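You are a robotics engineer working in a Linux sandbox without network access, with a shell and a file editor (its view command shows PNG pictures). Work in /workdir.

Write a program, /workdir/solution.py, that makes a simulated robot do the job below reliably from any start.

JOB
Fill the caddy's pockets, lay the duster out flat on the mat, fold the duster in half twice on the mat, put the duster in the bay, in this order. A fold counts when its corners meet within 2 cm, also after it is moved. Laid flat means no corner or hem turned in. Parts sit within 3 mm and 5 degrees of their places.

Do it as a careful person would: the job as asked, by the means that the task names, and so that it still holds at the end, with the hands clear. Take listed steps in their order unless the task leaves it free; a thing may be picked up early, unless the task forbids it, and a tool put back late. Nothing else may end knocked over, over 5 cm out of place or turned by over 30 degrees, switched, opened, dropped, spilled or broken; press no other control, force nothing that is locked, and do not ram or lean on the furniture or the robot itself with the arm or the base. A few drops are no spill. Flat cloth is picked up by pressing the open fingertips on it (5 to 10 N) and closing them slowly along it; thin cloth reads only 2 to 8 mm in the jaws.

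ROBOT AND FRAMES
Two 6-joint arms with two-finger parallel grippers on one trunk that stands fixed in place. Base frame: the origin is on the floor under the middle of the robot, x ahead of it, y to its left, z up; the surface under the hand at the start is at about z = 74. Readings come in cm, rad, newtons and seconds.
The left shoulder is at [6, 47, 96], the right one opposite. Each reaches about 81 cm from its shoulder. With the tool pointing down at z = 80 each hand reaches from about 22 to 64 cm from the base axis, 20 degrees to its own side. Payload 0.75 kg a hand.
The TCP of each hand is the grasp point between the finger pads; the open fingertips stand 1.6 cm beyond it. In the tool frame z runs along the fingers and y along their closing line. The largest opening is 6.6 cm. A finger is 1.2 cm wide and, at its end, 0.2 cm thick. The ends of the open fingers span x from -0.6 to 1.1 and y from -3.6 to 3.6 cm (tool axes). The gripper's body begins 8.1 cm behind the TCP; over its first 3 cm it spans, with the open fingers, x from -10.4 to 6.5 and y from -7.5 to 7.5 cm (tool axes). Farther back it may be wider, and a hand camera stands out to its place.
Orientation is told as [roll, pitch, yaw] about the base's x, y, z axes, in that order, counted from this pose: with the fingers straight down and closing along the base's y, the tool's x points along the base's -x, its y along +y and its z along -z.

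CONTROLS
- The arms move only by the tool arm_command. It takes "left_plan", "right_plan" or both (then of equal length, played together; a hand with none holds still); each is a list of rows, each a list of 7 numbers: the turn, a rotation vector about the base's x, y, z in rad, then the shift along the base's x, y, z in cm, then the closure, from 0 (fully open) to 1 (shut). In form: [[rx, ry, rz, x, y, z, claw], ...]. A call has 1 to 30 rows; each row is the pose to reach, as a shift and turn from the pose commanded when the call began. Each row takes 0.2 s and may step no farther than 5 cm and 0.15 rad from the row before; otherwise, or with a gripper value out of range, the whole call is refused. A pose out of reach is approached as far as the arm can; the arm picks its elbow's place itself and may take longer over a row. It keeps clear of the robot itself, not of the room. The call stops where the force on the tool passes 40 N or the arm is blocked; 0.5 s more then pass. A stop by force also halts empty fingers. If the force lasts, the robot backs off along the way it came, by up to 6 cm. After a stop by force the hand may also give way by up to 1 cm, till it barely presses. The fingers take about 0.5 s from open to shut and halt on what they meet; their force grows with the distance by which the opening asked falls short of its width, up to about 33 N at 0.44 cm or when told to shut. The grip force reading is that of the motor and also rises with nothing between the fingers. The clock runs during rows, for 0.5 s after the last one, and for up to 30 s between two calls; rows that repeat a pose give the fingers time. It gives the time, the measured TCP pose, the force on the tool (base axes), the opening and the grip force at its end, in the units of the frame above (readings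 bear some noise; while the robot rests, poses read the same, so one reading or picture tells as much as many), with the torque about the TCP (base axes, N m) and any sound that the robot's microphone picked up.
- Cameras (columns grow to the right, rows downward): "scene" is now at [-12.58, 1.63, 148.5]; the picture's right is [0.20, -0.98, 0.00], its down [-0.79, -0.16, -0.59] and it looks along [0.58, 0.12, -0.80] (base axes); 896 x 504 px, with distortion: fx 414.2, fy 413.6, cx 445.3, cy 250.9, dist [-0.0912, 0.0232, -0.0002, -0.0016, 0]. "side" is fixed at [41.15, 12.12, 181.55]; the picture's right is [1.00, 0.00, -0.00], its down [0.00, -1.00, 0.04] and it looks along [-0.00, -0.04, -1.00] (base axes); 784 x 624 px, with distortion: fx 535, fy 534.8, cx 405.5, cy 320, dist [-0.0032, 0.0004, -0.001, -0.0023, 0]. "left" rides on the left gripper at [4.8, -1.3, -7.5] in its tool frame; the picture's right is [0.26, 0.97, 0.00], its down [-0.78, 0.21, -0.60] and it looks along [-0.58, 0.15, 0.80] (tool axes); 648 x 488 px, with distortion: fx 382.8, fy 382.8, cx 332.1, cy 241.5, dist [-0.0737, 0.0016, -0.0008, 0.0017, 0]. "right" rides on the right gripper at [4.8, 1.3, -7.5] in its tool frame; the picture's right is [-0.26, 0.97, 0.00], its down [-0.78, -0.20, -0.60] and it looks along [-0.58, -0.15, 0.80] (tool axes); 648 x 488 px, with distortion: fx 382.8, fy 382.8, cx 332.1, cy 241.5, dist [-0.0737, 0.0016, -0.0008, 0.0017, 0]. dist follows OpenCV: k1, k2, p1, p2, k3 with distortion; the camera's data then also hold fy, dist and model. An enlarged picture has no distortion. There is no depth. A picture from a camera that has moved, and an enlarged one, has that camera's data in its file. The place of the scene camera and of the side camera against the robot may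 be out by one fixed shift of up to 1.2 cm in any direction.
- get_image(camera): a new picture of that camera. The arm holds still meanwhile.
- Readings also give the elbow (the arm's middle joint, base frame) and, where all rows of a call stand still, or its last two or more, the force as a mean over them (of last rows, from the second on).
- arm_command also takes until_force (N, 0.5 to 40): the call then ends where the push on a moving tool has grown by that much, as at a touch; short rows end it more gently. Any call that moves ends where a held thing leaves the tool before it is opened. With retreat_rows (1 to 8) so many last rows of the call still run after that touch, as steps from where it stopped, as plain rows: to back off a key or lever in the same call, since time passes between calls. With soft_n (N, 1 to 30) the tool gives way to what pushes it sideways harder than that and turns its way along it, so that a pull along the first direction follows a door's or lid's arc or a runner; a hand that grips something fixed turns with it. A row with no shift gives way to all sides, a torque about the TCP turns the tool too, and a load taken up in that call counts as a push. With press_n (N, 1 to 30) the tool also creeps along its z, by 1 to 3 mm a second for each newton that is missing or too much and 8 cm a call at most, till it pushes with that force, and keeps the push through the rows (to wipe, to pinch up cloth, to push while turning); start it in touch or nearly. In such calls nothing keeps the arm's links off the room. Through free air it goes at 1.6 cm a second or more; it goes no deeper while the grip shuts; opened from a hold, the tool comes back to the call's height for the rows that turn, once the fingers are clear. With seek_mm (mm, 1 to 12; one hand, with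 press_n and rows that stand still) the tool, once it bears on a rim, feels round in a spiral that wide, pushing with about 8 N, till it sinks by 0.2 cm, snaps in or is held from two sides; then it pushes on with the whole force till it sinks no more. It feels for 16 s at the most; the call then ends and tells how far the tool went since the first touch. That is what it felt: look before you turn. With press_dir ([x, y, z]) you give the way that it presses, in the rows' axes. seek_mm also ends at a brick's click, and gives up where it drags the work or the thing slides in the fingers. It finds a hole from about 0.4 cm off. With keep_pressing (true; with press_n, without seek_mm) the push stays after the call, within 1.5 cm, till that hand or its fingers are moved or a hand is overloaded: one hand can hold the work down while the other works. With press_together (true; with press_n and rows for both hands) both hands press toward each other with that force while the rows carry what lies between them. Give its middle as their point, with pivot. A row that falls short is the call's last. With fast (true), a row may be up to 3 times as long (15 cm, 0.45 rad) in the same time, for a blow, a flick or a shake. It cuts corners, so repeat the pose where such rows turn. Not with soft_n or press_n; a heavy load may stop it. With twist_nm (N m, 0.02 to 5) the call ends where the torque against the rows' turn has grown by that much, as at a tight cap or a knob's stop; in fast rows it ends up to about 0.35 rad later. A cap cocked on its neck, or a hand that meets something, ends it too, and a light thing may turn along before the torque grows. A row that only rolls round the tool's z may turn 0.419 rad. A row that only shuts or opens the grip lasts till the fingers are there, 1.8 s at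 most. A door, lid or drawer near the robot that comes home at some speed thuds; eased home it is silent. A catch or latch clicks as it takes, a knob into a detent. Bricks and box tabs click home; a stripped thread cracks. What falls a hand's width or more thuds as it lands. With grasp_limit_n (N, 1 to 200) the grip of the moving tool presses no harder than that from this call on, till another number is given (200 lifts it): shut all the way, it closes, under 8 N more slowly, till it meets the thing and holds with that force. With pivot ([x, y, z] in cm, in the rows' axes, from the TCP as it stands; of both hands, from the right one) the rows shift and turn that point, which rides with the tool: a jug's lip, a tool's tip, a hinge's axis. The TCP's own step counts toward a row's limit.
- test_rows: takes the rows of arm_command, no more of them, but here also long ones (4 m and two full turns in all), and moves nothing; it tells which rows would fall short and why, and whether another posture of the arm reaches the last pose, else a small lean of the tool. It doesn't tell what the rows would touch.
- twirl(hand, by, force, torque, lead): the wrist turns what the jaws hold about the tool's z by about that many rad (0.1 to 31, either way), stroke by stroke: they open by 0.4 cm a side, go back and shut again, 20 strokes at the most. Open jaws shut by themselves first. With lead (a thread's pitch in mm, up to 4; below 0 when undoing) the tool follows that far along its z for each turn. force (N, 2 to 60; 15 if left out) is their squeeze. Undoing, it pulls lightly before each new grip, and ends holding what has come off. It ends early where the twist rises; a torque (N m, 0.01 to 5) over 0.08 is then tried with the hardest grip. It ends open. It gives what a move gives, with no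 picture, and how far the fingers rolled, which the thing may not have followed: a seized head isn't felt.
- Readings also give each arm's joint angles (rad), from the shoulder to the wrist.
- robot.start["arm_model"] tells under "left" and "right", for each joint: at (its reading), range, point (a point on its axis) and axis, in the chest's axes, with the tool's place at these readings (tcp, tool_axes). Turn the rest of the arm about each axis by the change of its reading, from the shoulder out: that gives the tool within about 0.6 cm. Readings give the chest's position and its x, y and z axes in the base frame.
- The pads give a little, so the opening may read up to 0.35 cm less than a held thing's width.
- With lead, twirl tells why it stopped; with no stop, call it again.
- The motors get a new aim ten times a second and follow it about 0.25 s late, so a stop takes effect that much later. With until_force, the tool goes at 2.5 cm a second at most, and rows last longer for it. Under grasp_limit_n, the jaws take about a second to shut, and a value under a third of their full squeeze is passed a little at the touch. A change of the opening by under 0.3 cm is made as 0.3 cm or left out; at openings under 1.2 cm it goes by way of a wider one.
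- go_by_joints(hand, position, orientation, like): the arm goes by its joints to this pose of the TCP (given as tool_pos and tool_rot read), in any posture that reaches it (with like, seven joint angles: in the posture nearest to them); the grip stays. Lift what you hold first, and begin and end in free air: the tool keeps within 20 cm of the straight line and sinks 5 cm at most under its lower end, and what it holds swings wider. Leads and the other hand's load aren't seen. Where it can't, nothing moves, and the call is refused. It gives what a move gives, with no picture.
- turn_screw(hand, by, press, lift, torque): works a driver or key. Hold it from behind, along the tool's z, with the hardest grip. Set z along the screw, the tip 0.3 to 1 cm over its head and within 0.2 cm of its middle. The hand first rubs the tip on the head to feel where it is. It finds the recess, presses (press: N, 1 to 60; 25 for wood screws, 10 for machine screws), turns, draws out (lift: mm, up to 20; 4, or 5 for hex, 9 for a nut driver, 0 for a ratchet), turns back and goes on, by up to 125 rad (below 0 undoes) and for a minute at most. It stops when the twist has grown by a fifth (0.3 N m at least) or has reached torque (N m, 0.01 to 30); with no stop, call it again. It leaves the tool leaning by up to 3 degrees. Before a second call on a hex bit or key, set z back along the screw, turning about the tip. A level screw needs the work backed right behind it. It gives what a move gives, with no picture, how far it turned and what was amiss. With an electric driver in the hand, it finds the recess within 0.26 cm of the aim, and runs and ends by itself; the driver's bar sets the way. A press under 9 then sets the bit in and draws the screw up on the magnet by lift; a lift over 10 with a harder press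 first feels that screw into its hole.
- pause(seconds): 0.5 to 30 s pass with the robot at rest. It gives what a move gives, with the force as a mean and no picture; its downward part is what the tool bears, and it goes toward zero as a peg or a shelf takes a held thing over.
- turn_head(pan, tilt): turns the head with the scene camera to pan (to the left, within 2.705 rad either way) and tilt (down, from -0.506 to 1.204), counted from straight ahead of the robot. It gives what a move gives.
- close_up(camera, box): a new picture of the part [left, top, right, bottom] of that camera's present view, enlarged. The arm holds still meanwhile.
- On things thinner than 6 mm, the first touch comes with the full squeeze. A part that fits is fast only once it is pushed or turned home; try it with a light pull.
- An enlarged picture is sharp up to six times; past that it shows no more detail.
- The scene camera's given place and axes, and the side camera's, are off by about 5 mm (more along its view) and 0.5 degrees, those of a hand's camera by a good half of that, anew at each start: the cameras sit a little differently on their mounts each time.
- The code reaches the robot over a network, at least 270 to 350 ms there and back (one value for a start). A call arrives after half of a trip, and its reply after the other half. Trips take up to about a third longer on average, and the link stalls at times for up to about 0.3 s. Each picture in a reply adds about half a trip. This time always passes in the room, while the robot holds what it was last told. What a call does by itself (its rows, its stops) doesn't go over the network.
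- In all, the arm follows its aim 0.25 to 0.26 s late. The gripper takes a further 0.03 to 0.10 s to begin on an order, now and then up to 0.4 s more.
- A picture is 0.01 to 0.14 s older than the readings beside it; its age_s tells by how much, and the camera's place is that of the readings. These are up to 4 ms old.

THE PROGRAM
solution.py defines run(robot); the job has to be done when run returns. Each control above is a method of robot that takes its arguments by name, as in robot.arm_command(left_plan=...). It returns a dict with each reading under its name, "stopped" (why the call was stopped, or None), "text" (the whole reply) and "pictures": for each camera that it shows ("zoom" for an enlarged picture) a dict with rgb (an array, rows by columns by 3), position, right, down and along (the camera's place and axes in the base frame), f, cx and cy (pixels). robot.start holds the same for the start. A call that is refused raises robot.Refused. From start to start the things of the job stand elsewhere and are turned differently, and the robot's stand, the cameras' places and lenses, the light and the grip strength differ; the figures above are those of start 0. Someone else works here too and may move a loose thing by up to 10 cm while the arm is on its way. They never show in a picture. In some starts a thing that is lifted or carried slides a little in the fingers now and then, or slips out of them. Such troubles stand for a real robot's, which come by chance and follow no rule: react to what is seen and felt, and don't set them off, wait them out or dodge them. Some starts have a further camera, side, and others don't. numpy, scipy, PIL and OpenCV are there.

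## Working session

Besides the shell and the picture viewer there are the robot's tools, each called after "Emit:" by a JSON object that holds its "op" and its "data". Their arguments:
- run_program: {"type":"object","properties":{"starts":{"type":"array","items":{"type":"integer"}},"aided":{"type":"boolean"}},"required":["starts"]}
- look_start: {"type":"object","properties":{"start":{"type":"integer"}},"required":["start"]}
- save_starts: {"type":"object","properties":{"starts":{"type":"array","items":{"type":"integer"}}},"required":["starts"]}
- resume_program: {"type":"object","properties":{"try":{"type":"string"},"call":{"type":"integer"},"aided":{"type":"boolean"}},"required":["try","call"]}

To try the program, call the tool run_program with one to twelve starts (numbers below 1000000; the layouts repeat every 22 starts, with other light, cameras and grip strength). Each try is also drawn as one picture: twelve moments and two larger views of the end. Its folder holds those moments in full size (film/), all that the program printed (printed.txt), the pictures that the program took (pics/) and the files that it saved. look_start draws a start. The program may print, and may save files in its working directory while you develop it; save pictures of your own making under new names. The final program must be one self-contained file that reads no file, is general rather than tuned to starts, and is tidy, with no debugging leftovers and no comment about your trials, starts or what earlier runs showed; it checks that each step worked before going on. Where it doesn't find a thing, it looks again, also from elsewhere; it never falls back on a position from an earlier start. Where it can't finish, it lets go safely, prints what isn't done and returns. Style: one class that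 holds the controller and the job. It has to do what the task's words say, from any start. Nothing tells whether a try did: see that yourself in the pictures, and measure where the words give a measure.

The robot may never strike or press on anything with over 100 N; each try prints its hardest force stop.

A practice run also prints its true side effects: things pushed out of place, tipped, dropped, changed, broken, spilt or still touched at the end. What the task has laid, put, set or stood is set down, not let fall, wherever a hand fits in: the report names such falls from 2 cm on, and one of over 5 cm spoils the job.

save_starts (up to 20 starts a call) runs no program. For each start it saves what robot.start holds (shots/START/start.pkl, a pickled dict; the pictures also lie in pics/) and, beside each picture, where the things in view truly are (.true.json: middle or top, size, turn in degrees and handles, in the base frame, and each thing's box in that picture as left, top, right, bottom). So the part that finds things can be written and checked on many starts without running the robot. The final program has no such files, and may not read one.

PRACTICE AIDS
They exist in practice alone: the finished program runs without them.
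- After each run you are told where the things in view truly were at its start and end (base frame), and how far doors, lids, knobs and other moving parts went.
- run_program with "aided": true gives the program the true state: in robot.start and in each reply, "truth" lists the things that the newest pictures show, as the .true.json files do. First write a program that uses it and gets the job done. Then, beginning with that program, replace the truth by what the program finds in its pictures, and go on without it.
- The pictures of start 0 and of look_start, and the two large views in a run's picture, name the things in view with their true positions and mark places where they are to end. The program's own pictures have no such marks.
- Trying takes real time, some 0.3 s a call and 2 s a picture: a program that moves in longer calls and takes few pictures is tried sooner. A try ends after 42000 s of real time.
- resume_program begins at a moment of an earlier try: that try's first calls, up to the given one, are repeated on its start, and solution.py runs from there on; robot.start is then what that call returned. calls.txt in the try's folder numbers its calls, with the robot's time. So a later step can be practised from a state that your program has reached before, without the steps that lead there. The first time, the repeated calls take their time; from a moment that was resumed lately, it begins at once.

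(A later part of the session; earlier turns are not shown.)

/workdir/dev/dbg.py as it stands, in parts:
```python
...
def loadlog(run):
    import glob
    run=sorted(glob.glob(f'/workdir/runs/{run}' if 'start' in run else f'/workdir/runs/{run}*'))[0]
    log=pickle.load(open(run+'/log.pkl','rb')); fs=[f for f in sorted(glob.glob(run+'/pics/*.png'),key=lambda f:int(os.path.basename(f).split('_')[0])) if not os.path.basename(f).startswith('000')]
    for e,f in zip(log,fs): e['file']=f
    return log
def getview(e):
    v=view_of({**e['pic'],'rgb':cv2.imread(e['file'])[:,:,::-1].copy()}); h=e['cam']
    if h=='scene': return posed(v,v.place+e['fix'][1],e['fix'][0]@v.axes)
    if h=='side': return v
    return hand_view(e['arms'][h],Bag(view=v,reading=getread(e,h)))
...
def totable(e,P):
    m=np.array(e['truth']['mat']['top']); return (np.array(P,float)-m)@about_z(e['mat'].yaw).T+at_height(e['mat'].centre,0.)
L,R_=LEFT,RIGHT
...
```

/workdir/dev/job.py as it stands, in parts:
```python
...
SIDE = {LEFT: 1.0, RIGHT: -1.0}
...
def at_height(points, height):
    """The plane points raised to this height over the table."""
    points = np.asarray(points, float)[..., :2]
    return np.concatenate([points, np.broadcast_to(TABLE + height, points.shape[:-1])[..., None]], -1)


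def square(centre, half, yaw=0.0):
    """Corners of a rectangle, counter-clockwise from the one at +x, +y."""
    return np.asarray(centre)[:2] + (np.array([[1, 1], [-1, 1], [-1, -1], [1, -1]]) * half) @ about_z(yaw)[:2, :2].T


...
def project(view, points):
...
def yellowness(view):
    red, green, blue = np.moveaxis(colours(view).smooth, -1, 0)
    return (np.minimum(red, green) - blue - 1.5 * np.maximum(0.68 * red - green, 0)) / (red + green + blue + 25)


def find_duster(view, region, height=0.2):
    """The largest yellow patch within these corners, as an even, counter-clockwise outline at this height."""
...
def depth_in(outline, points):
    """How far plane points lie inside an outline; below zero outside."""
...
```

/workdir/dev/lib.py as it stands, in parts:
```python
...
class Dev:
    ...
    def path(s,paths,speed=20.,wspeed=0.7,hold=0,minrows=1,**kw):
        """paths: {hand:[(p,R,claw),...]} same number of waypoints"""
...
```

View /workdir/v/s.png

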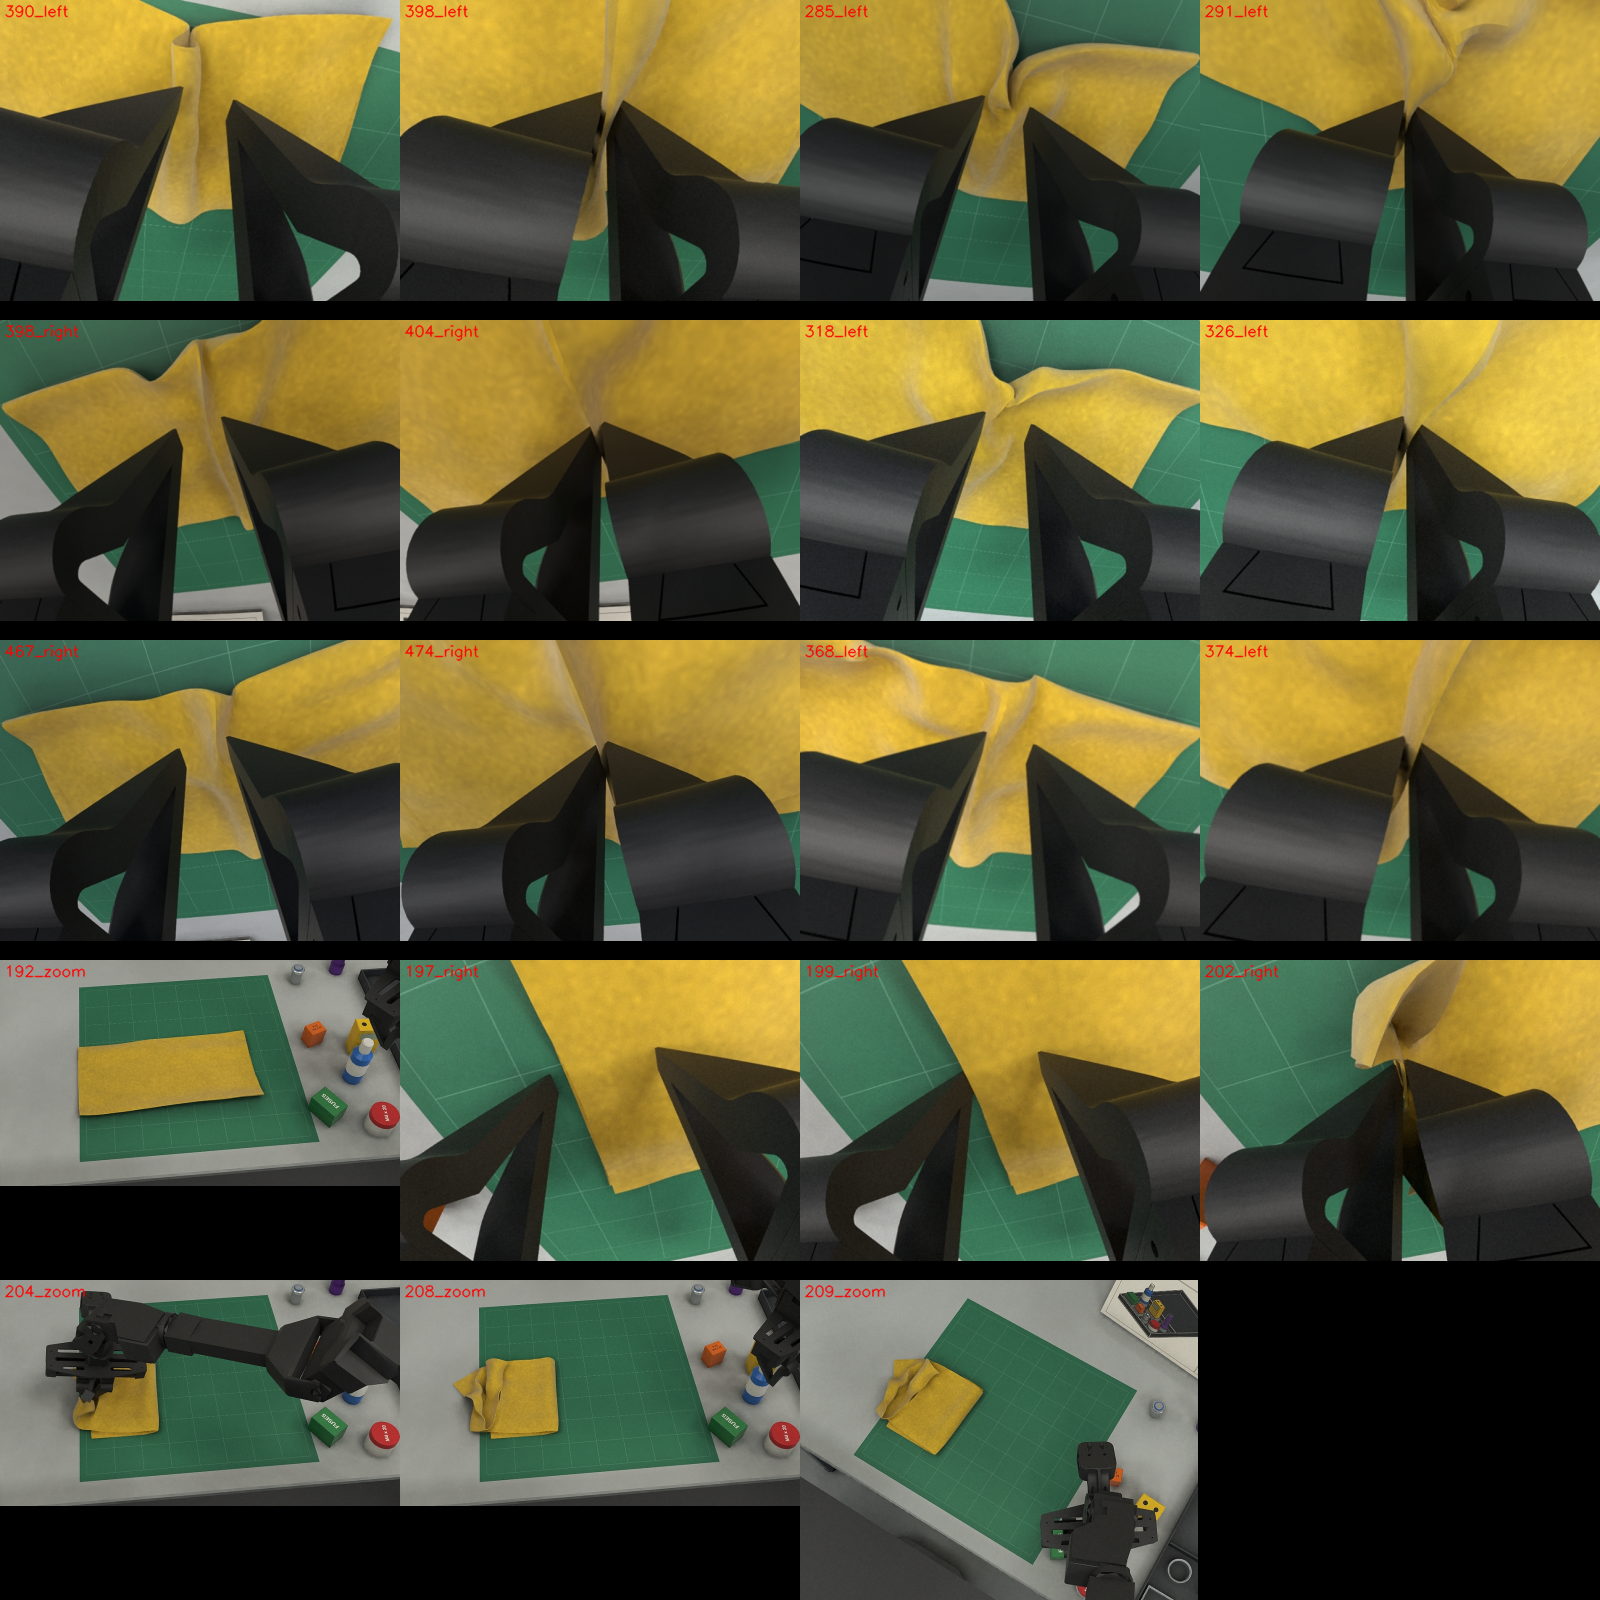

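```bash
cd /workdir; cat > dev/t29.py <<'E'
import sys; sys.path.insert(0,'/workdir/dev')
from dbg import *
import glob,re
for r in sorted(glob.glob(f'/workdir/runs/{sys.argv[1]}*')):
    run=os.path.basename(r); T=open(r+'/log.txt').read().split('\n'); E={e['n']:e for e in loadlog(run) if e['tag']=='duster'}; ns=sorted(E)
    for i,l in enumerate(T):
        if l.endswith('FOLD1') or l.endswith('FOLD2'):
            n=int(l[1:].split('|')[0]); e=E[n]; nx=[k for k in ns if k>n]
            if not nx: continue
            f=E[nx[0]]; C0=totable(e,e['truth']['duster']['own_corners']); C=totable(f,f['truth']['duster']['own_corners'])
            if l.endswith('1'):
                o=np.argsort(-C0[:,0]); far=sorted(o[:2],key=lambda k:-C0[k,1]); near=sorted(o[2:],key=lambda k:-C0[k,1])
                ups=[t.split('] ',1)[1].strip() for t in T[i:i+9] if ' up ' in t][:1]
                print(run[4:],n,'F1 pinch off',[round(float((e['plan'][h]-(C0[a]+C0[b])/2)[0]),2) for h,a,b in zip(SIDE,far,near)],'near-far',*[C[b]-C[a] for a,b in zip(far,near)],'top %.1f'%(f['truth']['duster']['top_z']-74),re.findall(r'o=\S+ g=\S+',' '.join(ups)),'dt',f['read']['t']-e['read']['t'])
            else:
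                d=find_duster(getview(e),square(e['mat'].centre,[25,62])); h=L if L in e['plan'] else R_
                print(run[4:],n,'F2 inside outline %.2f'%depth_in(d.outline,e['plan'][h][:2]))
E
python3 dev/t29.py 044
```

```text
start0 289 F1 pinch off [0.32, 0.19] near-far [-1.09  0.51 -0.7 ] [-1.    0.41  0.  ] top 2.0 ['o=0.21 g=32.6', 'o=0.21 g=33.2'] dt 33.19999999999993
start0 385 F1 pinch off [-0.23, 0.22] near-far [-24.09   1.09   0.  ] [-28.99   0.75  -0.2 ] top 2.8 ['o=0.19 g=32.9', 'o=0.0 g=26.1'] dt 49.10000000000002
start11 273 F1 pinch off [0.06, 0.17] near-far [-1.9   0.27  0.  ] [-0.4   0.09 -0.1 ] top 1.9 ['o=0.22 g=33.2', 'o=0.19 g=32.6'] dt 35.89999999999998
start14 218 F1 pinch off [-0.15, -0.18] near-far [-0.8  0.  -0.1] [-1.9 -0.3  0. ] top 1.9 ['o=0.21 g=32.6', 'o=0.24 g=33.0'] dt 40.400000000000034
start14 327 F1 pinch off [0.25, -0.0] near-far [-1.1 -0.1 -0.1] [-1.  0.  0.] top 1.9 ['o=0.21 g=32.8', 'o=0.24 g=33.0'] dt 31.5
start14 339 F2 inside outline 1.69
start15 255 F1 pinch off [0.36, 0.15] near-far [-0.9  -0.41 -0.9 ] [-1.09 -0.61  0.  ] top 2.0 ['o=0.22 g=21.3', 'o=0.22 g=21.8'] dt 28.699999999999932
start15 267 F2 inside outline 1.69
start16 395 F1 pinch off [0.08, 0.05] near-far [ 2.23 -1.97 -0.7 ] [-1.58 -1.72  0.6 ] top 2.0 ['o=0.23 g=33.1', 'o=0.21 g=33.5'] dt 30.199999999999932
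start16 407 F2 inside outline 2.06
start20 301 F1 pinch off [0.28, 0.34] near-far [-0.81 -0.89 -0.2 ] [-2.71 -0.76  0.  ] top 4.0 ['o=0.22 g=24.1', 'o=0.22 g=23.9'] dt 31.299999999999955
start20 313 F2 inside outline 2.27
start4 322 F1 pinch off [0.32, -0.07] near-far [-0.5  0.5 -0.1] [-0.8  0.4 -0.1] top 1.8 ['o=0.2 g=32.6', 'o=0.2 g=33.3'] dt 32.10000000000002
start4 335 F2 inside outline 1.52
start4 433 F1 pinch off [-0.1, 0.69] near-far [-2.4   0.21  0.  ] [-2.    0.31 -0.4 ] top 1.8 ['o=0.23 g=32.5', 'o=0.2 g=33.3'] dt 43.89999999999998
start6 221 F1 pinch off [0.29, -0.03] near-far [-1.2  0.1 -0.2] [-0.8 -0.2 -0.1] top 1.9 ['o=0.22 g=29.6', 'o=0.22 g=30.1'] dt 31.500000000000057
start6 233 F2 inside outline 1.51
```

```bash
cd /workdir; cat > dev/t30.py <<'E'
import sys; sys.path.insert(0,'/workdir/dev')
from dbg import *
ims=[]
for k,n in((16,425),(4,353),(20,152),(20,333),(0,302),(14,230)):
    e=[e for e in loadlog(f'044_start{k}') if e['n']==n][0]; v=getview(e); y=yellowness(v); d=find_duster(v,square(e['mat'].centre,[25,62]))
    c=project(v,at_height(d.centre,0.)).astype(int); sl=np.s_[max(c[1]-110,0):max(c[1]-110,0)+220,max(c[0]-200,0):max(c[0]-200,0)+400]
    a=v.rgb[sl][:,:,::-1]; b=cv2.applyColorMap(np.clip((y[sl]+.1)/.5*255,0,255).astype(np.uint8),cv2.COLORMAP_TURBO); ims.append(cv2.resize(np.hstack([a,b]),(800,220))); print(v.rgb.shape,np.median(y[y>.16]))
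cv2.imwrite('/workdir/v/s.png',np.vstack([np.hstack(ims[i:i+2]) for i in(0,2,4)]))
E
python3 dev/t30.py
```

```text
(506, 896, 3) 0.22888008
(506, 896, 3) 0.23508164
(506, 896, 3) 0.23131146
(506, 896, 3) 0.22401673
(506, 896, 3) 0.23165236
(506, 896, 3) 0.2337609
```

View /workdir/v/s.png

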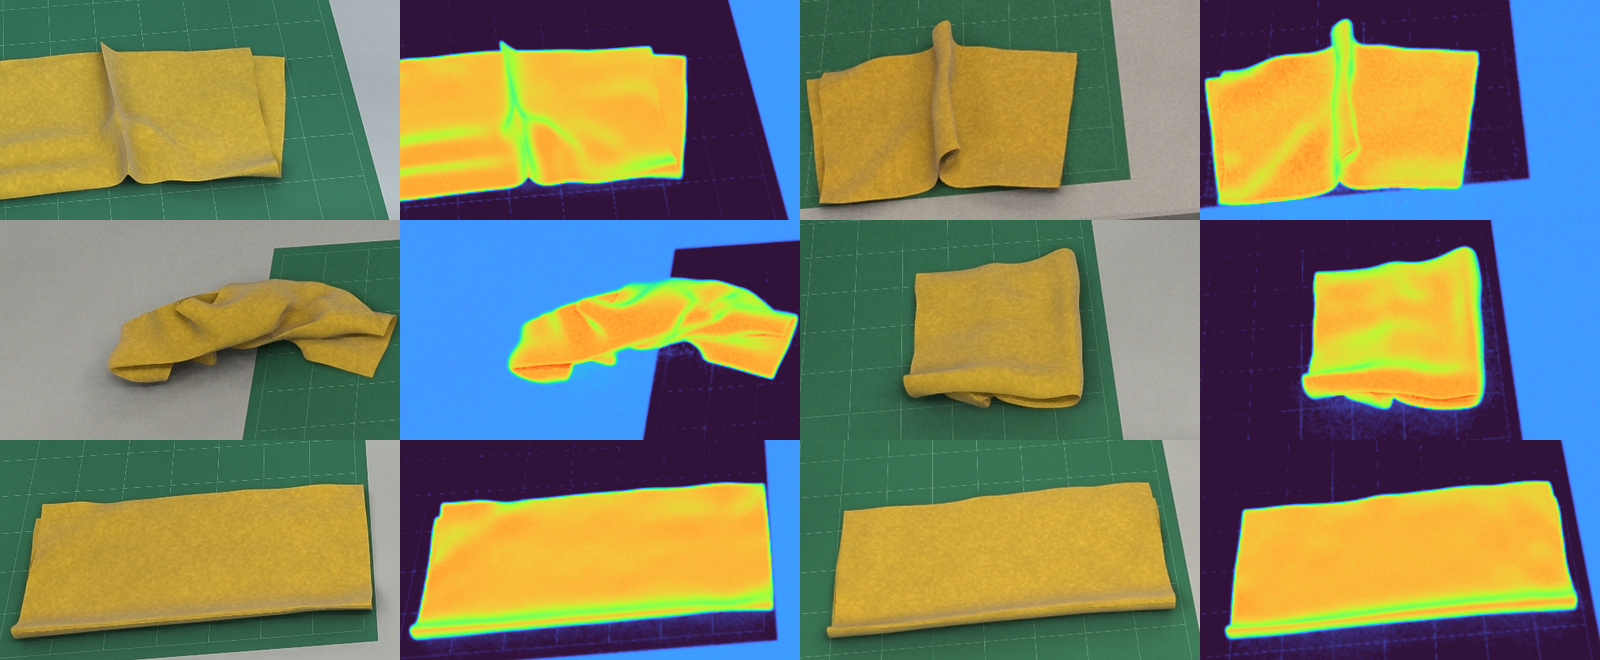

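```bash
cd /workdir; ls; ls src dev; wc -l src/*.py; cat src/f_duster.py
```

```text
cache
dev
pics
runs
shots
solution.py
src
start0
v
dev:
__pycache__
build.py
cal.pkl
cl.py
cl2.py
cl3.py
corner.py
crep.py
dbg.py
ear.py
f_old.py
full.py
job.py
last.py
lib.py
multi.py
pa.py
pick.py
pv.py
rep.py
sheet.py
st2.py
states.py
t1.py
t10.py
t11.py
t12.py
t13.py
t14.py
t15.py
t16.py
t17.py
t18.py
t19.py
t2.py
t20.py
t21.py
t22.py
t23.py
t24.py
t25.py
t26.py
t27.py
t28.py
t29.py
t3.py
t30.py
t4.py
t5.py
t6.py
t7.py
t8.py
t9.py
tipdata.py
vis0.py

src:
a_geom.py
b_cloth.py
c_parts.py
d_ctrl.py
e_caddy.py
f_duster.py
  393 src/a_geom.py
  140 src/b_cloth.py
  322 src/c_parts.py
  202 src/d_ctrl.py
  295 src/e_caddy.py
  459 src/f_duster.py
 1811 total

    # ------------------------------------------------------------ handling cloth

    def tip(self, hand):
        place, axes = self.pose(hand)
        return place + tip_offset(axes)

    def is_clear(self, place, axes, gap):
        """Whether the gripper keeps off the table, the robot's deck and the back of the bench."""
        points = body(place, axes, gap)
        x, height = points[:, 0], points[:, 2] - TABLE
        base = min(norm(points[:, :2] - arm.shoulder[:2]).min() for arm in self.arms.values())
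        return not (np.any(height[16:] < 0.7) or np.any((x < 18.3) & (height < 9.5)) or base < 11.8
                    or np.any((x > self.mat.centre[0] + 22 + 0.3 * height) & (height < 28)))

    def stance(self, hand, spot, yaw, lean=0.0, gap=4.5, roll=0.0):
        """A pose with the fingertips at the spot, leaning as near to the given angle as can be."""
        for tried in sorted(np.arange(-0.5, 0.78, 0.06), key=lambda angle: abs(angle - lean)):
            pose = tip_pose(spot, turn(np.r_[roll * toward(yaw), 0]) @ tool_axes(yaw, tried))
            if (reaches(self.arms[hand], *pose) and self.is_clear(*pose, gap)
                    and clearance(body(*pose, gap), self.blocks()) > 1.0):
                return pose
        return None

    def reaching(self, hand, spot, height, yaw, lean=0.0):
        """A pose with the fingertips at the spot: tilted and turned away from the shoulder as far as needed."""
        spot = at_height(spot, height)
        out = unit((spot - self.arms[hand].shoulder)[:2])
        twist = wrap(heading(out) - yaw)
        for short in np.arange(0, 30, 1.5):
            for tilt, share in sorted(product(np.arange(0, 1.2, 0.04), (0, 0.1, 0.25)), key=lambda c: c[0] + 3 * c[1]):
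                axes = turn(tilt * np.r_[-across(out), 0]) @ tool_axes(yaw + share * twist, lean)
                pose = tip_pose(spot - np.r_[short * out, 0], axes)
                if reaches(self.arms[hand], *pose) and self.is_clear(*pose, 0.0):
                    return pose
        return self.goal(hand)

    def carry(self, paths, speed=14.0, **options):
        """Lead the fingertips through waypoints (spot, height, yaw, lean)."""
        return self.travel({hand: [self.reaching(hand, *point) for point in path] for hand, path in paths.items()},
                           speed=speed, **options)

    def lay_down(self, paths, speed=14.0):
        """Carry the fingertips down through waypoints, making up on the way for how high they really are."""
        for points in zip(*paths.values()):
            poses = {hand: self.reaching(hand, *point) for hand, point in zip(paths, points)}
            self.travel({hand: [(place + (self.goal(hand)[0] - self.pose(hand)[0]) * UP, axes)]
                         for hand, (place, axes) in poses.items()}, speed=speed)

    def correct(self, poses, deeper=0.0):
        """Add what the tools lack of these poses to their command."""
        paths = {}
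        for hand, (place, axes) in poses.items():
            now, goal = self.pose(hand), self.goal(hand)
            paths[hand] = [(goal[0] + place - now[0] - deeper * UP, axes @ now[1].T @ goal[1])]
        self.travel(paths, speed=6, rest=1)

    def come_down(self, poses, gap, clear=8.0):
        """Bring open fingers over these poses, and gently down into them."""
        paths = {}
        for hand, (place, axes) in poses.items():
            start = self.goal(hand)[0]
            paths[hand] = [(np.r_[start[:2], max(start[2], place[2] + clear)],), (place + clear * UP, axes, gap),
                           (place + 1.5 * UP,)]
        self.travel(paths, rest=1)
        self.correct(poses, -0.6)
        self.correct(poses)

    def gather(self, hands, slide=np.zeros(3), **options):
        """Shut the fingers slowly along the cloth."""
        paths = {}
        for hand in hands:
            place, gap = self.goal(hand)[0], self.gap[hand]
            steps = [gap] * (4 if options else 1) + list(np.arange(gap - 0.65, 1.6, -0.65)) + [1.3, 0.55, 0.0]
            paths[hand] = [(place + slide * (1 - step / gap), None, step) for step in steps]
        self.travel(paths, **options)

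    def holds_cloth(self, hand):
        return self.opening(hand) > 0.08

    def take_up(self, hands):
        """Raise a pinch a little, and grip anew where the fingers have jammed short of full force."""
        low = {hand: self.pose(hand)[0] for hand in hands}
        self.travel({hand: [(self.goal(hand)[0] + 2.8 * UP,)] for hand in hands}, speed=8, rest=1)
        for hand in hands:
            self.aim[hand][0][2] = self.reading(hand)[0][2] + 0.7
        for _ in range(3):
            weak = [hand for hand in hands if self.holds_cloth(hand) and self.state[hand + "_grasp_force"] < 12]
            if not weak:
                break
            self.travel({hand: [(low[hand] + 0.3 * UP,), (), (None, None, 1.3), (None, None, 0.0), self.goal(hand)]
                         for hand in weak}, rest=1)

    def pinch(self, poses, gap=4.5, inward=None):
        """Press the open fingertips on the cloth and pinch it up. True if every hand has it.

        A hand that comes up empty tries again, a little nearer to the inward point if one is given.
        """
        empty = dict(poses)
        for _ in range(3):
            self.come_down(empty, gap)
            self.gather(empty, press_n=4, press_dir=[0, 0, -1])
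            self.take_up(empty)
            empty = {hand: (place if inward is None else place + np.r_[1.2 * unit(inward - place[:2]), 0], axes)
                     for hand, (place, axes) in empty.items() if not self.holds_cloth(hand)}
            if not empty:
                break
        return all(map(self.holds_cloth, poses))

    def straddle(self, hand, pose, gap):
        """Shut the fingers on what stands up between them, without pressing on the cloth below."""
        self.come_down({hand: pose}, gap, 5.0)
        self.gather([hand])
        self.take_up([hand])

    def smooth_out(self, hands, sweep):
        """Set a pinch down and open the fingers along the cloth, so that it lies flat again."""
        self.correct({hand: (self.pose(hand)[0] + (TABLE + 0.15 - self.tip(hand)[2]) * UP, self.pose(hand)[1])
                      for hand in hands}, 0.3)
        self.travel({hand: [(self.goal(hand)[0] + np.r_[sweep, 0], None, 4.5)] for hand in hands}, rows=4, rest=1)
        self.park(*hands)

    def let_go(self, hands, sweep=np.zeros(2)):
        """Open the fingers and draw them out of the cloth."""
        paths = {}
        for hand in hands:
            place = self.goal(hand)[0]
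            paths[hand] = [(None, None, 2.2), (place + np.r_[sweep, 0.5], None, 3.2), (place + np.r_[1.3 * sweep, 7],)]
        self.travel(paths, speed=8)
        self.park(*hands)

    # ------------------------------------------------------------ opening the duster

    def see_duster(self):
        """The duster's outline from an enlarged picture, looking round for it if need be."""
        bench, region = square(self.mat.centre, [25, 62]), square(self.work_centre(False), [25, 30])
        for _ in range(3):
            duster = find_duster(self.scene(at_height(region, 0.0)), bench)
            if duster and duster.whole:
                return duster
            duster = find_duster(self.scene(), bench)
            if duster:
                region = square(duster.centre, 27)
        return duster

    def work_centre(self, on_mat=True):
        """The place for the open duster that both arms reach best: wholly on the mat, or anywhere near it."""
        room = np.full(2, MAT_HALF - CLOTH / 2 - 1.5) if on_mat else np.array([5.5, 14.0])
        return np.clip([43.5, 0.0], self.mat.centre - room, self.mat.centre + room)

    def pinch_near(self, hand, duster, tip, yaw, lean, within):
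        """The best pinch at an outline's tip with both fingertips well on the cloth, and its cost."""
        offsets = np.mgrid[-7:7.1:0.35, -7:7.1:0.35].reshape(2, -1).T
        middles = tip.spot + offsets[depth_in(duster.outline, tip.spot + offsets) > 1.2]
        parallax = np.clip(4 * tip.rough - 0.6, 0, 1.5) * unit(tip.spot - duster.view.place[:2])
        options = []
        for change in np.linspace(-within, within, 13):
            ends = square([0, 0], [1.05, 2.25], yaw + change)
            depth = depth_in(duster.outline, middles + np.vstack([ends, ends + parallax])[:, None]).min(0)
            costs = norm(middles - tip.spot) + 6 * np.maximum(0.7 - depth, 0)
            if len(costs):
                options.append((costs.min() + 1.2 * abs(change), middles[costs.argmin()], yaw + change))
        for cost, middle, facing in sorted(options, key=lambda option: option[0]):
            pose = self.stance(hand, at_height(middle, 0.3), facing, lean)
            if pose:
                return Bag(pose=pose, cost=cost, yaw=facing)
        return None

    def pinch_pair(self, duster, tips):
        """Pinches for both hands at two tips of the outline, facing one another, or None."""
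        line = np.pi / 2 + wrap(heading(tips[LEFT].spot - tips[RIGHT].spot) - np.pi / 2)
        if abs(line - np.pi / 2) > 1.9:
            return None
        for lean in (0.3, 0.7):
            grips = {hand: self.pinch_near(hand, duster, tips[hand], line - np.pi * (hand == LEFT), lean, 1.5)
                     for hand in SIDE}
            if not all(grips.values()):
                return None
            if cdist(*(body(*grip.pose, 4.5) for grip in grips.values())).min() > 3:
                return grips
        return None

    def best_pair(self, duster, tips, whim):
        """The best two-handed pass that the arms can make, or None. With some whim it isn't always the same."""
        pairs = [(pair_merit(duster, a, b) + whim * self.dice.random(), a, b)
                 for a, b in permutations(tips, 2) if norm(a.spot - b.spot) > 14]
        best = None
        for merit, a, b in sorted(pairs, key=lambda pair: -pair[0])[:24]:
            grips = self.pinch_pair(duster, {LEFT: a, RIGHT: b}) if best is None or merit > best.merit else None
            if grips:
                merit -= 0.02 * sum(max(grip.cost - 3.5, 0) for grip in grips.values())
                if best is None or merit > best.merit:
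                    best = Bag(merit=merit, grips=grips, way=np.sign((duster.centre - a.spot) @ across(a.spot - b.spot)))
        return best

    def best_single(self, duster, tips):
        """The tip that is most likely a corner, as a hand and its pinch."""
        for tip in sorted(tips, key=lambda tip: -tip.odds - 0.02 * norm(tip.spot - duster.centre)):
            for hand in SIDE:
                grip = self.pinch_near(hand, duster, tip, heading(tip.spot - self.arms[hand].shoulder[:2]), 0.0, 1.5)
                if grip:
                    return hand, grip
        return None

    def apart(self, lines):
        """Waypoints for both hands at the ends of level lines (centre, width, height, and heading if not along y)."""
        paths = {hand: [] for hand in SIDE}
        for (centre, width, height, *line), hand in product(lines, SIDE):
            line, lean = line[0] if line else np.pi / 2, float(np.interp(width, [12, 22], [0.75, 0.3]))
            paths[hand].append((centre + SIDE[hand] * width / 2 * toward(line), height, line - np.pi * (hand == LEFT), lean))
        return paths

    def hand_span(self):
        return float(norm(self.tip(LEFT) - self.tip(RIGHT)))

    def hang_between(self, centre, width, height, **options):
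        """Lift what both hands hold, and swing it square to the robot."""
        left, right = self.tip(LEFT)[:2], self.tip(RIGHT)[:2]
        start, twist = (left + right) / 2, wrap(heading(left - right) - np.pi / 2)
        self.carry(self.apart([(start + part ** 2 * (centre - start), width, part * height,
                                np.pi / 2 + twist * (1 - part ** 2)) for part in np.linspace(0.25, 1, 4)]), **options)

    def pull_taut(self, centre, width, height):
        """Draw the hands apart till the cloth holds them back."""
        while width < 42 and width - self.hand_span() < 1.7 and all(map(self.holds_cloth, SIDE)):
            width += 2.0
            self.carry(self.apart([(centre, width, height)]), rest=1)
        return self.hand_span() + 0.8

    def spread(self, way, on_mat):
        """Hang the duster between both hands and lay it down, moving this way along x."""
        centre, width, way = self.work_centre(False), self.hand_span() + 0.8, np.array([way, 0])
        self.hang_between(centre - 8 * way, width, 30.0)
        width = self.pull_taut(centre - 8 * way, width, 30.0)
        end, top = self.work_centre(on_mat) + (CLOTH / 2 - 4.8) * way, 27.0 if on_mat else 29.0
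        end[1] = max(end[1], self.mat.centre[1] - 27 + width / 2)
        self.carry(self.apart([(end - (top + 3) * way, width, top)]), rest=3)
        self.lay_down(self.apart([(end - back * way, width, height) for back, height in ((16, 14), (4, 3.2), (0, 1.0))]))
        self.smooth_out(SIDE, 2.6 * way)
        self.laid = [end + [0, side * width / 2] for side in (1, -1)]

    def trail(self, duster, hand, grip):
        """Hang the duster from one pinch, so that it untwists, and trail it across the bench."""
        if not self.pinch({hand: grip.pose}, inward=duster.centre):
            self.park(hand)
            return
        start, end = self.work_centre(False) + {LEFT: [[1, -16], [-6, 22]], RIGHT: [[11, 14], [-10, -12]]}[hand]
        yaw = heading(start - self.arms[hand].shoulder[:2])
        self.carry({hand: [(self.tip(hand), 15.0, grip.yaw), ((self.tip(hand)[:2] + start) / 2, 36.0, yaw),
                           (start, 36.0, yaw)]}, speed=16)
        self.lay_down({hand: [(start + part * (end - start), height, yaw)
                              for part, height in ((0.5, 19.0), (0.9, 4.5), (1.0, 1.5))]})
        self.smooth_out([hand], 1.5 * unit(end - start))
        self.laid = [end, end]

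    def turn_out(self, duster, shape, corner):
        """Grip a corner that stands up by its faces and turn the duster over, which bends it straight."""
        out = toward(shape.yaw + (corner + 0.5) * np.pi / 2)
        spot = square(shape.centre, shape.size / 2, shape.yaw)[corner] - 2.3 * out
        hems = [(hand, other, Bag(spot=shape.corners[(corner + step) % 4], rough=0.0))
                for hand, other in permutations(SIDE) for step in (1, -1)]
        for hand, other, mate in sorted(hems, key=lambda hem: SIDE[hem[0]] * (hem[2].spot - spot)[1])[:3]:
            facing = heading(mate.spot - spot)
            pose = self.stance(hand, at_height(spot, 0.75), facing + wrap(heading(across(out)) - facing, np.pi), 0.3, 5.5)
            grip = self.pinch_near(other, duster, mate, facing + np.pi, 0.3, 0.5)
            if pose and grip:
                self.straddle(hand, pose, 5.5)
                self.pinch({other: grip.pose}, inward=duster.centre)
                self.spread(np.sign(SIDE[hand] * (shape.centre - spot) @ across(mate.spot - spot)), False)
                return True
        return False

    def open_further(self, duster, shape, stuck):
        """One pass toward a flat duster: between both hands if they can take it, else from one."""
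        corner, tips = turned_in(shape), outline_tips(duster, self.laid)
        self.handled["turned in"] += corner is not None
        if corner is not None and self.handled["turned in"] % 3 != 1 and self.turn_out(duster, shape, corner):
            return
        afresh = self.laid is None or (stuck % 4 == 3 and duster.area < 0.7 * CLOTH ** 2)
        plan = None if afresh else self.best_pair(duster, tips, 0.1 * min(stuck, 3))
        single = None if plan else self.best_single(duster, tips)
        if single:
            self.trail(duster, *single)
        elif plan and not self.pinch({hand: grip.pose for hand, grip in plan.grips.items()}, inward=duster.centre):
            self.smooth_out(SIDE, [0, 0])
        elif plan:
            self.spread(plan.way if corner is None else -plan.way, corner is None and duster.area > 0.8 * CLOTH ** 2)

    def lay_flat(self):
        """Open the duster pass by pass till it lies flat on the mat. The pinches for its first fold, or None."""
        largest, stuck = 0.0, 0
        while self.handled["passes"] < MOST_PASSES:
            self.handled["passes"] += 1
            duster = self.see_duster()
            if duster is None:
                return None
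            shape = fit_rectangle(duster.outline)
            poses = self.first_fold_pinches(shape)
            if poses:
                return poses
            largest, stuck = (duster.area, 0) if duster.area > largest + 20 else (largest, stuck + 1)
            self.open_further(duster, shape, stuck)
        return None

    # ------------------------------------------------------------ folding

    def is_on_mat(self, shape):
        return bool(np.abs((shape.corners - self.mat.centre) @ about_z(self.mat.yaw)[:2, :2]).max() < MAT_HALF + 0.3)

    def first_fold_pinches(self, shape):
        """Pinches at both ends of the flat duster's middle line, or None if it doesn't lie right."""
        if not (has_shape(shape, CLOTH, CLOTH, 1.0) and self.is_on_mat(shape) and abs(shape.yaw) < 0.35):
            return None
        far_left, near_left, near_right, far_right = shape.corners
        ends = {}
        for hand, far, near in ((LEFT, far_left, near_left), (RIGHT, far_right, near_right)):
            slack = np.clip(CLOTH - 0.2 - norm(far - near), 0, 1) * np.sign(self.laid[0][0] - shape.centre[0])
            ends[hand] = (far + near) / 2 + (0.2 + slack / 2) * unit(far - near)
        line = heading(ends[LEFT] - ends[RIGHT])
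        poses = {hand: self.stance(hand, at_height(ends[hand] - 2.2 * SIDE[hand] * toward(line), 0.3),
                                   line - np.pi * (hand == LEFT), 0.3) for hand in SIDE}
        return poses if all(poses.values()) else None

    def fold_lengthwise(self, poses):
        """Hang the duster from its middle line and lay it down with the crease toward the robot."""
        if not self.pinch(poses):
            self.smooth_out(SIDE, [0, 0])
            return
        width = self.hand_span() + 0.8
        end = np.array([np.clip(42, *(self.mat.centre[0] + np.array([-8, 8]))) - 6.0, self.work_centre()[1]])
        self.hang_between(end + [16, 0], width, 15.5, speed=10, rest=3)
        self.lay_down(self.apart([(end + [back, 0], width, height) for back, height in ((12, 12), (2, 3), (0, 1))]), 10)
        self.let_go(SIDE, np.array([-3.0, 0]))
        self.laid = [end + [0, side * width / 2] for side in (1, -1)]

    def fold_across(self, shape):
        """Fold the strip in half toward the caddy.

        A pinch takes only the upper layer, except at the crease. So a ridge is raised there first;
        it runs across both layers, and the fingers then close on it at the strip's middle.
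        """
        hand = LEFT if shape.centre[1] > 5 else RIGHT
        out = toward(shape.yaw)
        middle = shape.centre + 0.4 * across(out)
        crease = self.stance(hand, at_height(middle - (shape.size[0] / 2 - 1.7) * out, 0.3), shape.yaw, gap=6.5)
        ridge = self.stance(hand, at_height(middle, 0.45), shape.yaw)
        if not (crease and ridge and self.pinch({hand: crease}, 6.5)):
            self.park(hand)
            return
        self.travel({hand: [(crease[0] + 4 * UP,), (crease[0] + 0.3 * UP,), (None, None, 2.0), (crease[0] + 6 * UP,)]}, speed=7)
        self.straddle(hand, ridge, 4.5)
        if self.opening(hand) < 0.34:
            self.smooth_out([hand], [0, 0])
            return
        end = np.array([middle[0], self.work_centre()[1] - 12])
        self.carry({hand: [(middle, 11.0, shape.yaw), (end + [0, 15], 15.5, 0.0)]}, speed=10, rest=3)
        self.lay_down({hand: [(end + [0, back], height, 0.0) for back, height in ((11, 12), (2, 3.5), (0, 1.2))]}, 10)
        self.let_go([hand], np.array([0, -3.0]))
        self.laid = [end + [side * CLOTH / 4, 0] for side in (1, -1)]

    def see_shape(self):
        duster = self.see_duster()
        return duster and fit_rectangle(duster.outline)

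    def fold_twice(self):
        """Lay the duster flat and fold it, beginning anew where a fold goes wrong. The packet's shape, or None."""
        for poses in iter(self.lay_flat, None):
            self.fold_lengthwise(poses)
            shape = self.see_shape()
            for _ in range(3):
                if not (shape and is_strip(shape) and self.is_on_mat(shape)):
                    break
                self.fold_across(shape)
                shape = self.see_shape()
                if shape and is_packet(shape) and self.is_on_mat(shape):
                    return shape
        return None

    # ------------------------------------------------------------ stowing

    def bay_centre(self):
        return placed(self.caddy, [BAY_MIDDLE, 0, 0])[:2]

    def scoop(self, shape):
        """Grip all layers of the packet at its last crease: one finger slides under it as the two close."""
        inward = across(toward(shape.yaw))
        spot = shape.centre - (shape.size[1] / 2 - 1.45) * inward - 0.4 * toward(shape.yaw)
        pose = self.stance(RIGHT, at_height(spot, 0.25), shape.yaw, roll=0.11)
        if pose is None:
            return False
        self.come_down({RIGHT: pose}, 4.5)
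        self.correct({RIGHT: pose}, 0.5)
        self.gather([RIGHT], np.r_[2.25 * inward, 0])
        self.take_up([RIGHT])
        if self.opening(RIGHT) < 0.34:
            self.smooth_out([RIGHT], [0, 0])
            return False
        return True

    def lay_in_bay(self, shape):
        """Lead the packet low over the bench, so that its layers keep together, and into the bay."""
        bay, yaw, start = self.bay_centre(), heading(self.caddy[1][:, 0]), self.tip(RIGHT)[:2]
        left = across(toward(yaw))
        self.carry({RIGHT: [(start + [0.2 * (bay[0] - start[0]), -3], 4.0, shape.yaw),
                            ([bay[0], max(start[1] - 12, bay[1] + 20)], 6.0, yaw),
                            (bay + 16 * left, 7.0, yaw), (bay + 5 * left, 7.0, yaw)]}, speed=10)
        self.lay_down({RIGHT: [(bay - 2 * left, 5.0, yaw), (bay - 5.5 * left, 2.0, yaw)]}, 8)
        self.let_go([RIGHT], -left)

    def is_stowed(self):
        """Whether the hand's camera shows the folded duster lying within the bay."""
        bay, yaw = self.bay_centre(), heading(self.caddy[1][:, 0])
        self.move(RIGHT, *self.viewpoint(RIGHT, bay), FULL_GAP, speed=22, rest=3)
        duster = find_duster(self.glance(RIGHT), square(bay + toward(yaw), BAY_HALF + 2, yaw), FLOOR + 0.8)
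        self.park(RIGHT)
        if duster is None:
            return False
        shape = fit_rectangle(duster.outline)
        over = (np.abs((duster.outline - bay) @ about_z(yaw)[:2, :2]) - BAY_HALF).max()
        self.note(f"BAY {shape.centre - bay} {shape.size} {shape.blunt} {shape.stray:.2f} over {over:.2f}")
        return over < 0.5 and has_shape(shape, CLOTH / 2, CLOTH / 2, 2.0)

    def stow(self, shape):
        """Put the packet in the bay, taking it up again while it stays folded. True once it lies there."""
        for _ in range(4):
            if self.locate_caddy() and self.scoop(shape):
                self.lay_in_bay(shape)
                if self.is_stowed():
                    return True
            shape = self.see_shape()
            if not (shape and is_packet(shape)):
                break
        return False

    # ------------------------------------------------------------ the whole job

    def prepare(self):
        """Level the scene camera and calibrate both arms on the mat."""
        self.park(LEFT, RIGHT)
        if not self.find_table():
            return False
        for hand in (RIGHT, LEFT):
            calibrated = self.calibrate(hand)
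            self.park(hand)
            if not calibrated:
                return False
        return True

    def work(self):
        """Do the steps in their order, and tell what is left undone."""
        if not self.prepare():
            return ["all of the job: the mat wasn't seen well enough"]
        undone_steps = [] if self.fill_caddy() else ["filling the caddy's pockets"]
        if self.caddy is None:
            return ["all of the job: the caddy wasn't found"]
        for packet in iter(self.fold_twice, None):
            if self.stow(packet):
                return undone_steps
        return undone_steps + ["laying the duster flat, folding it and putting it in the bay"]
```

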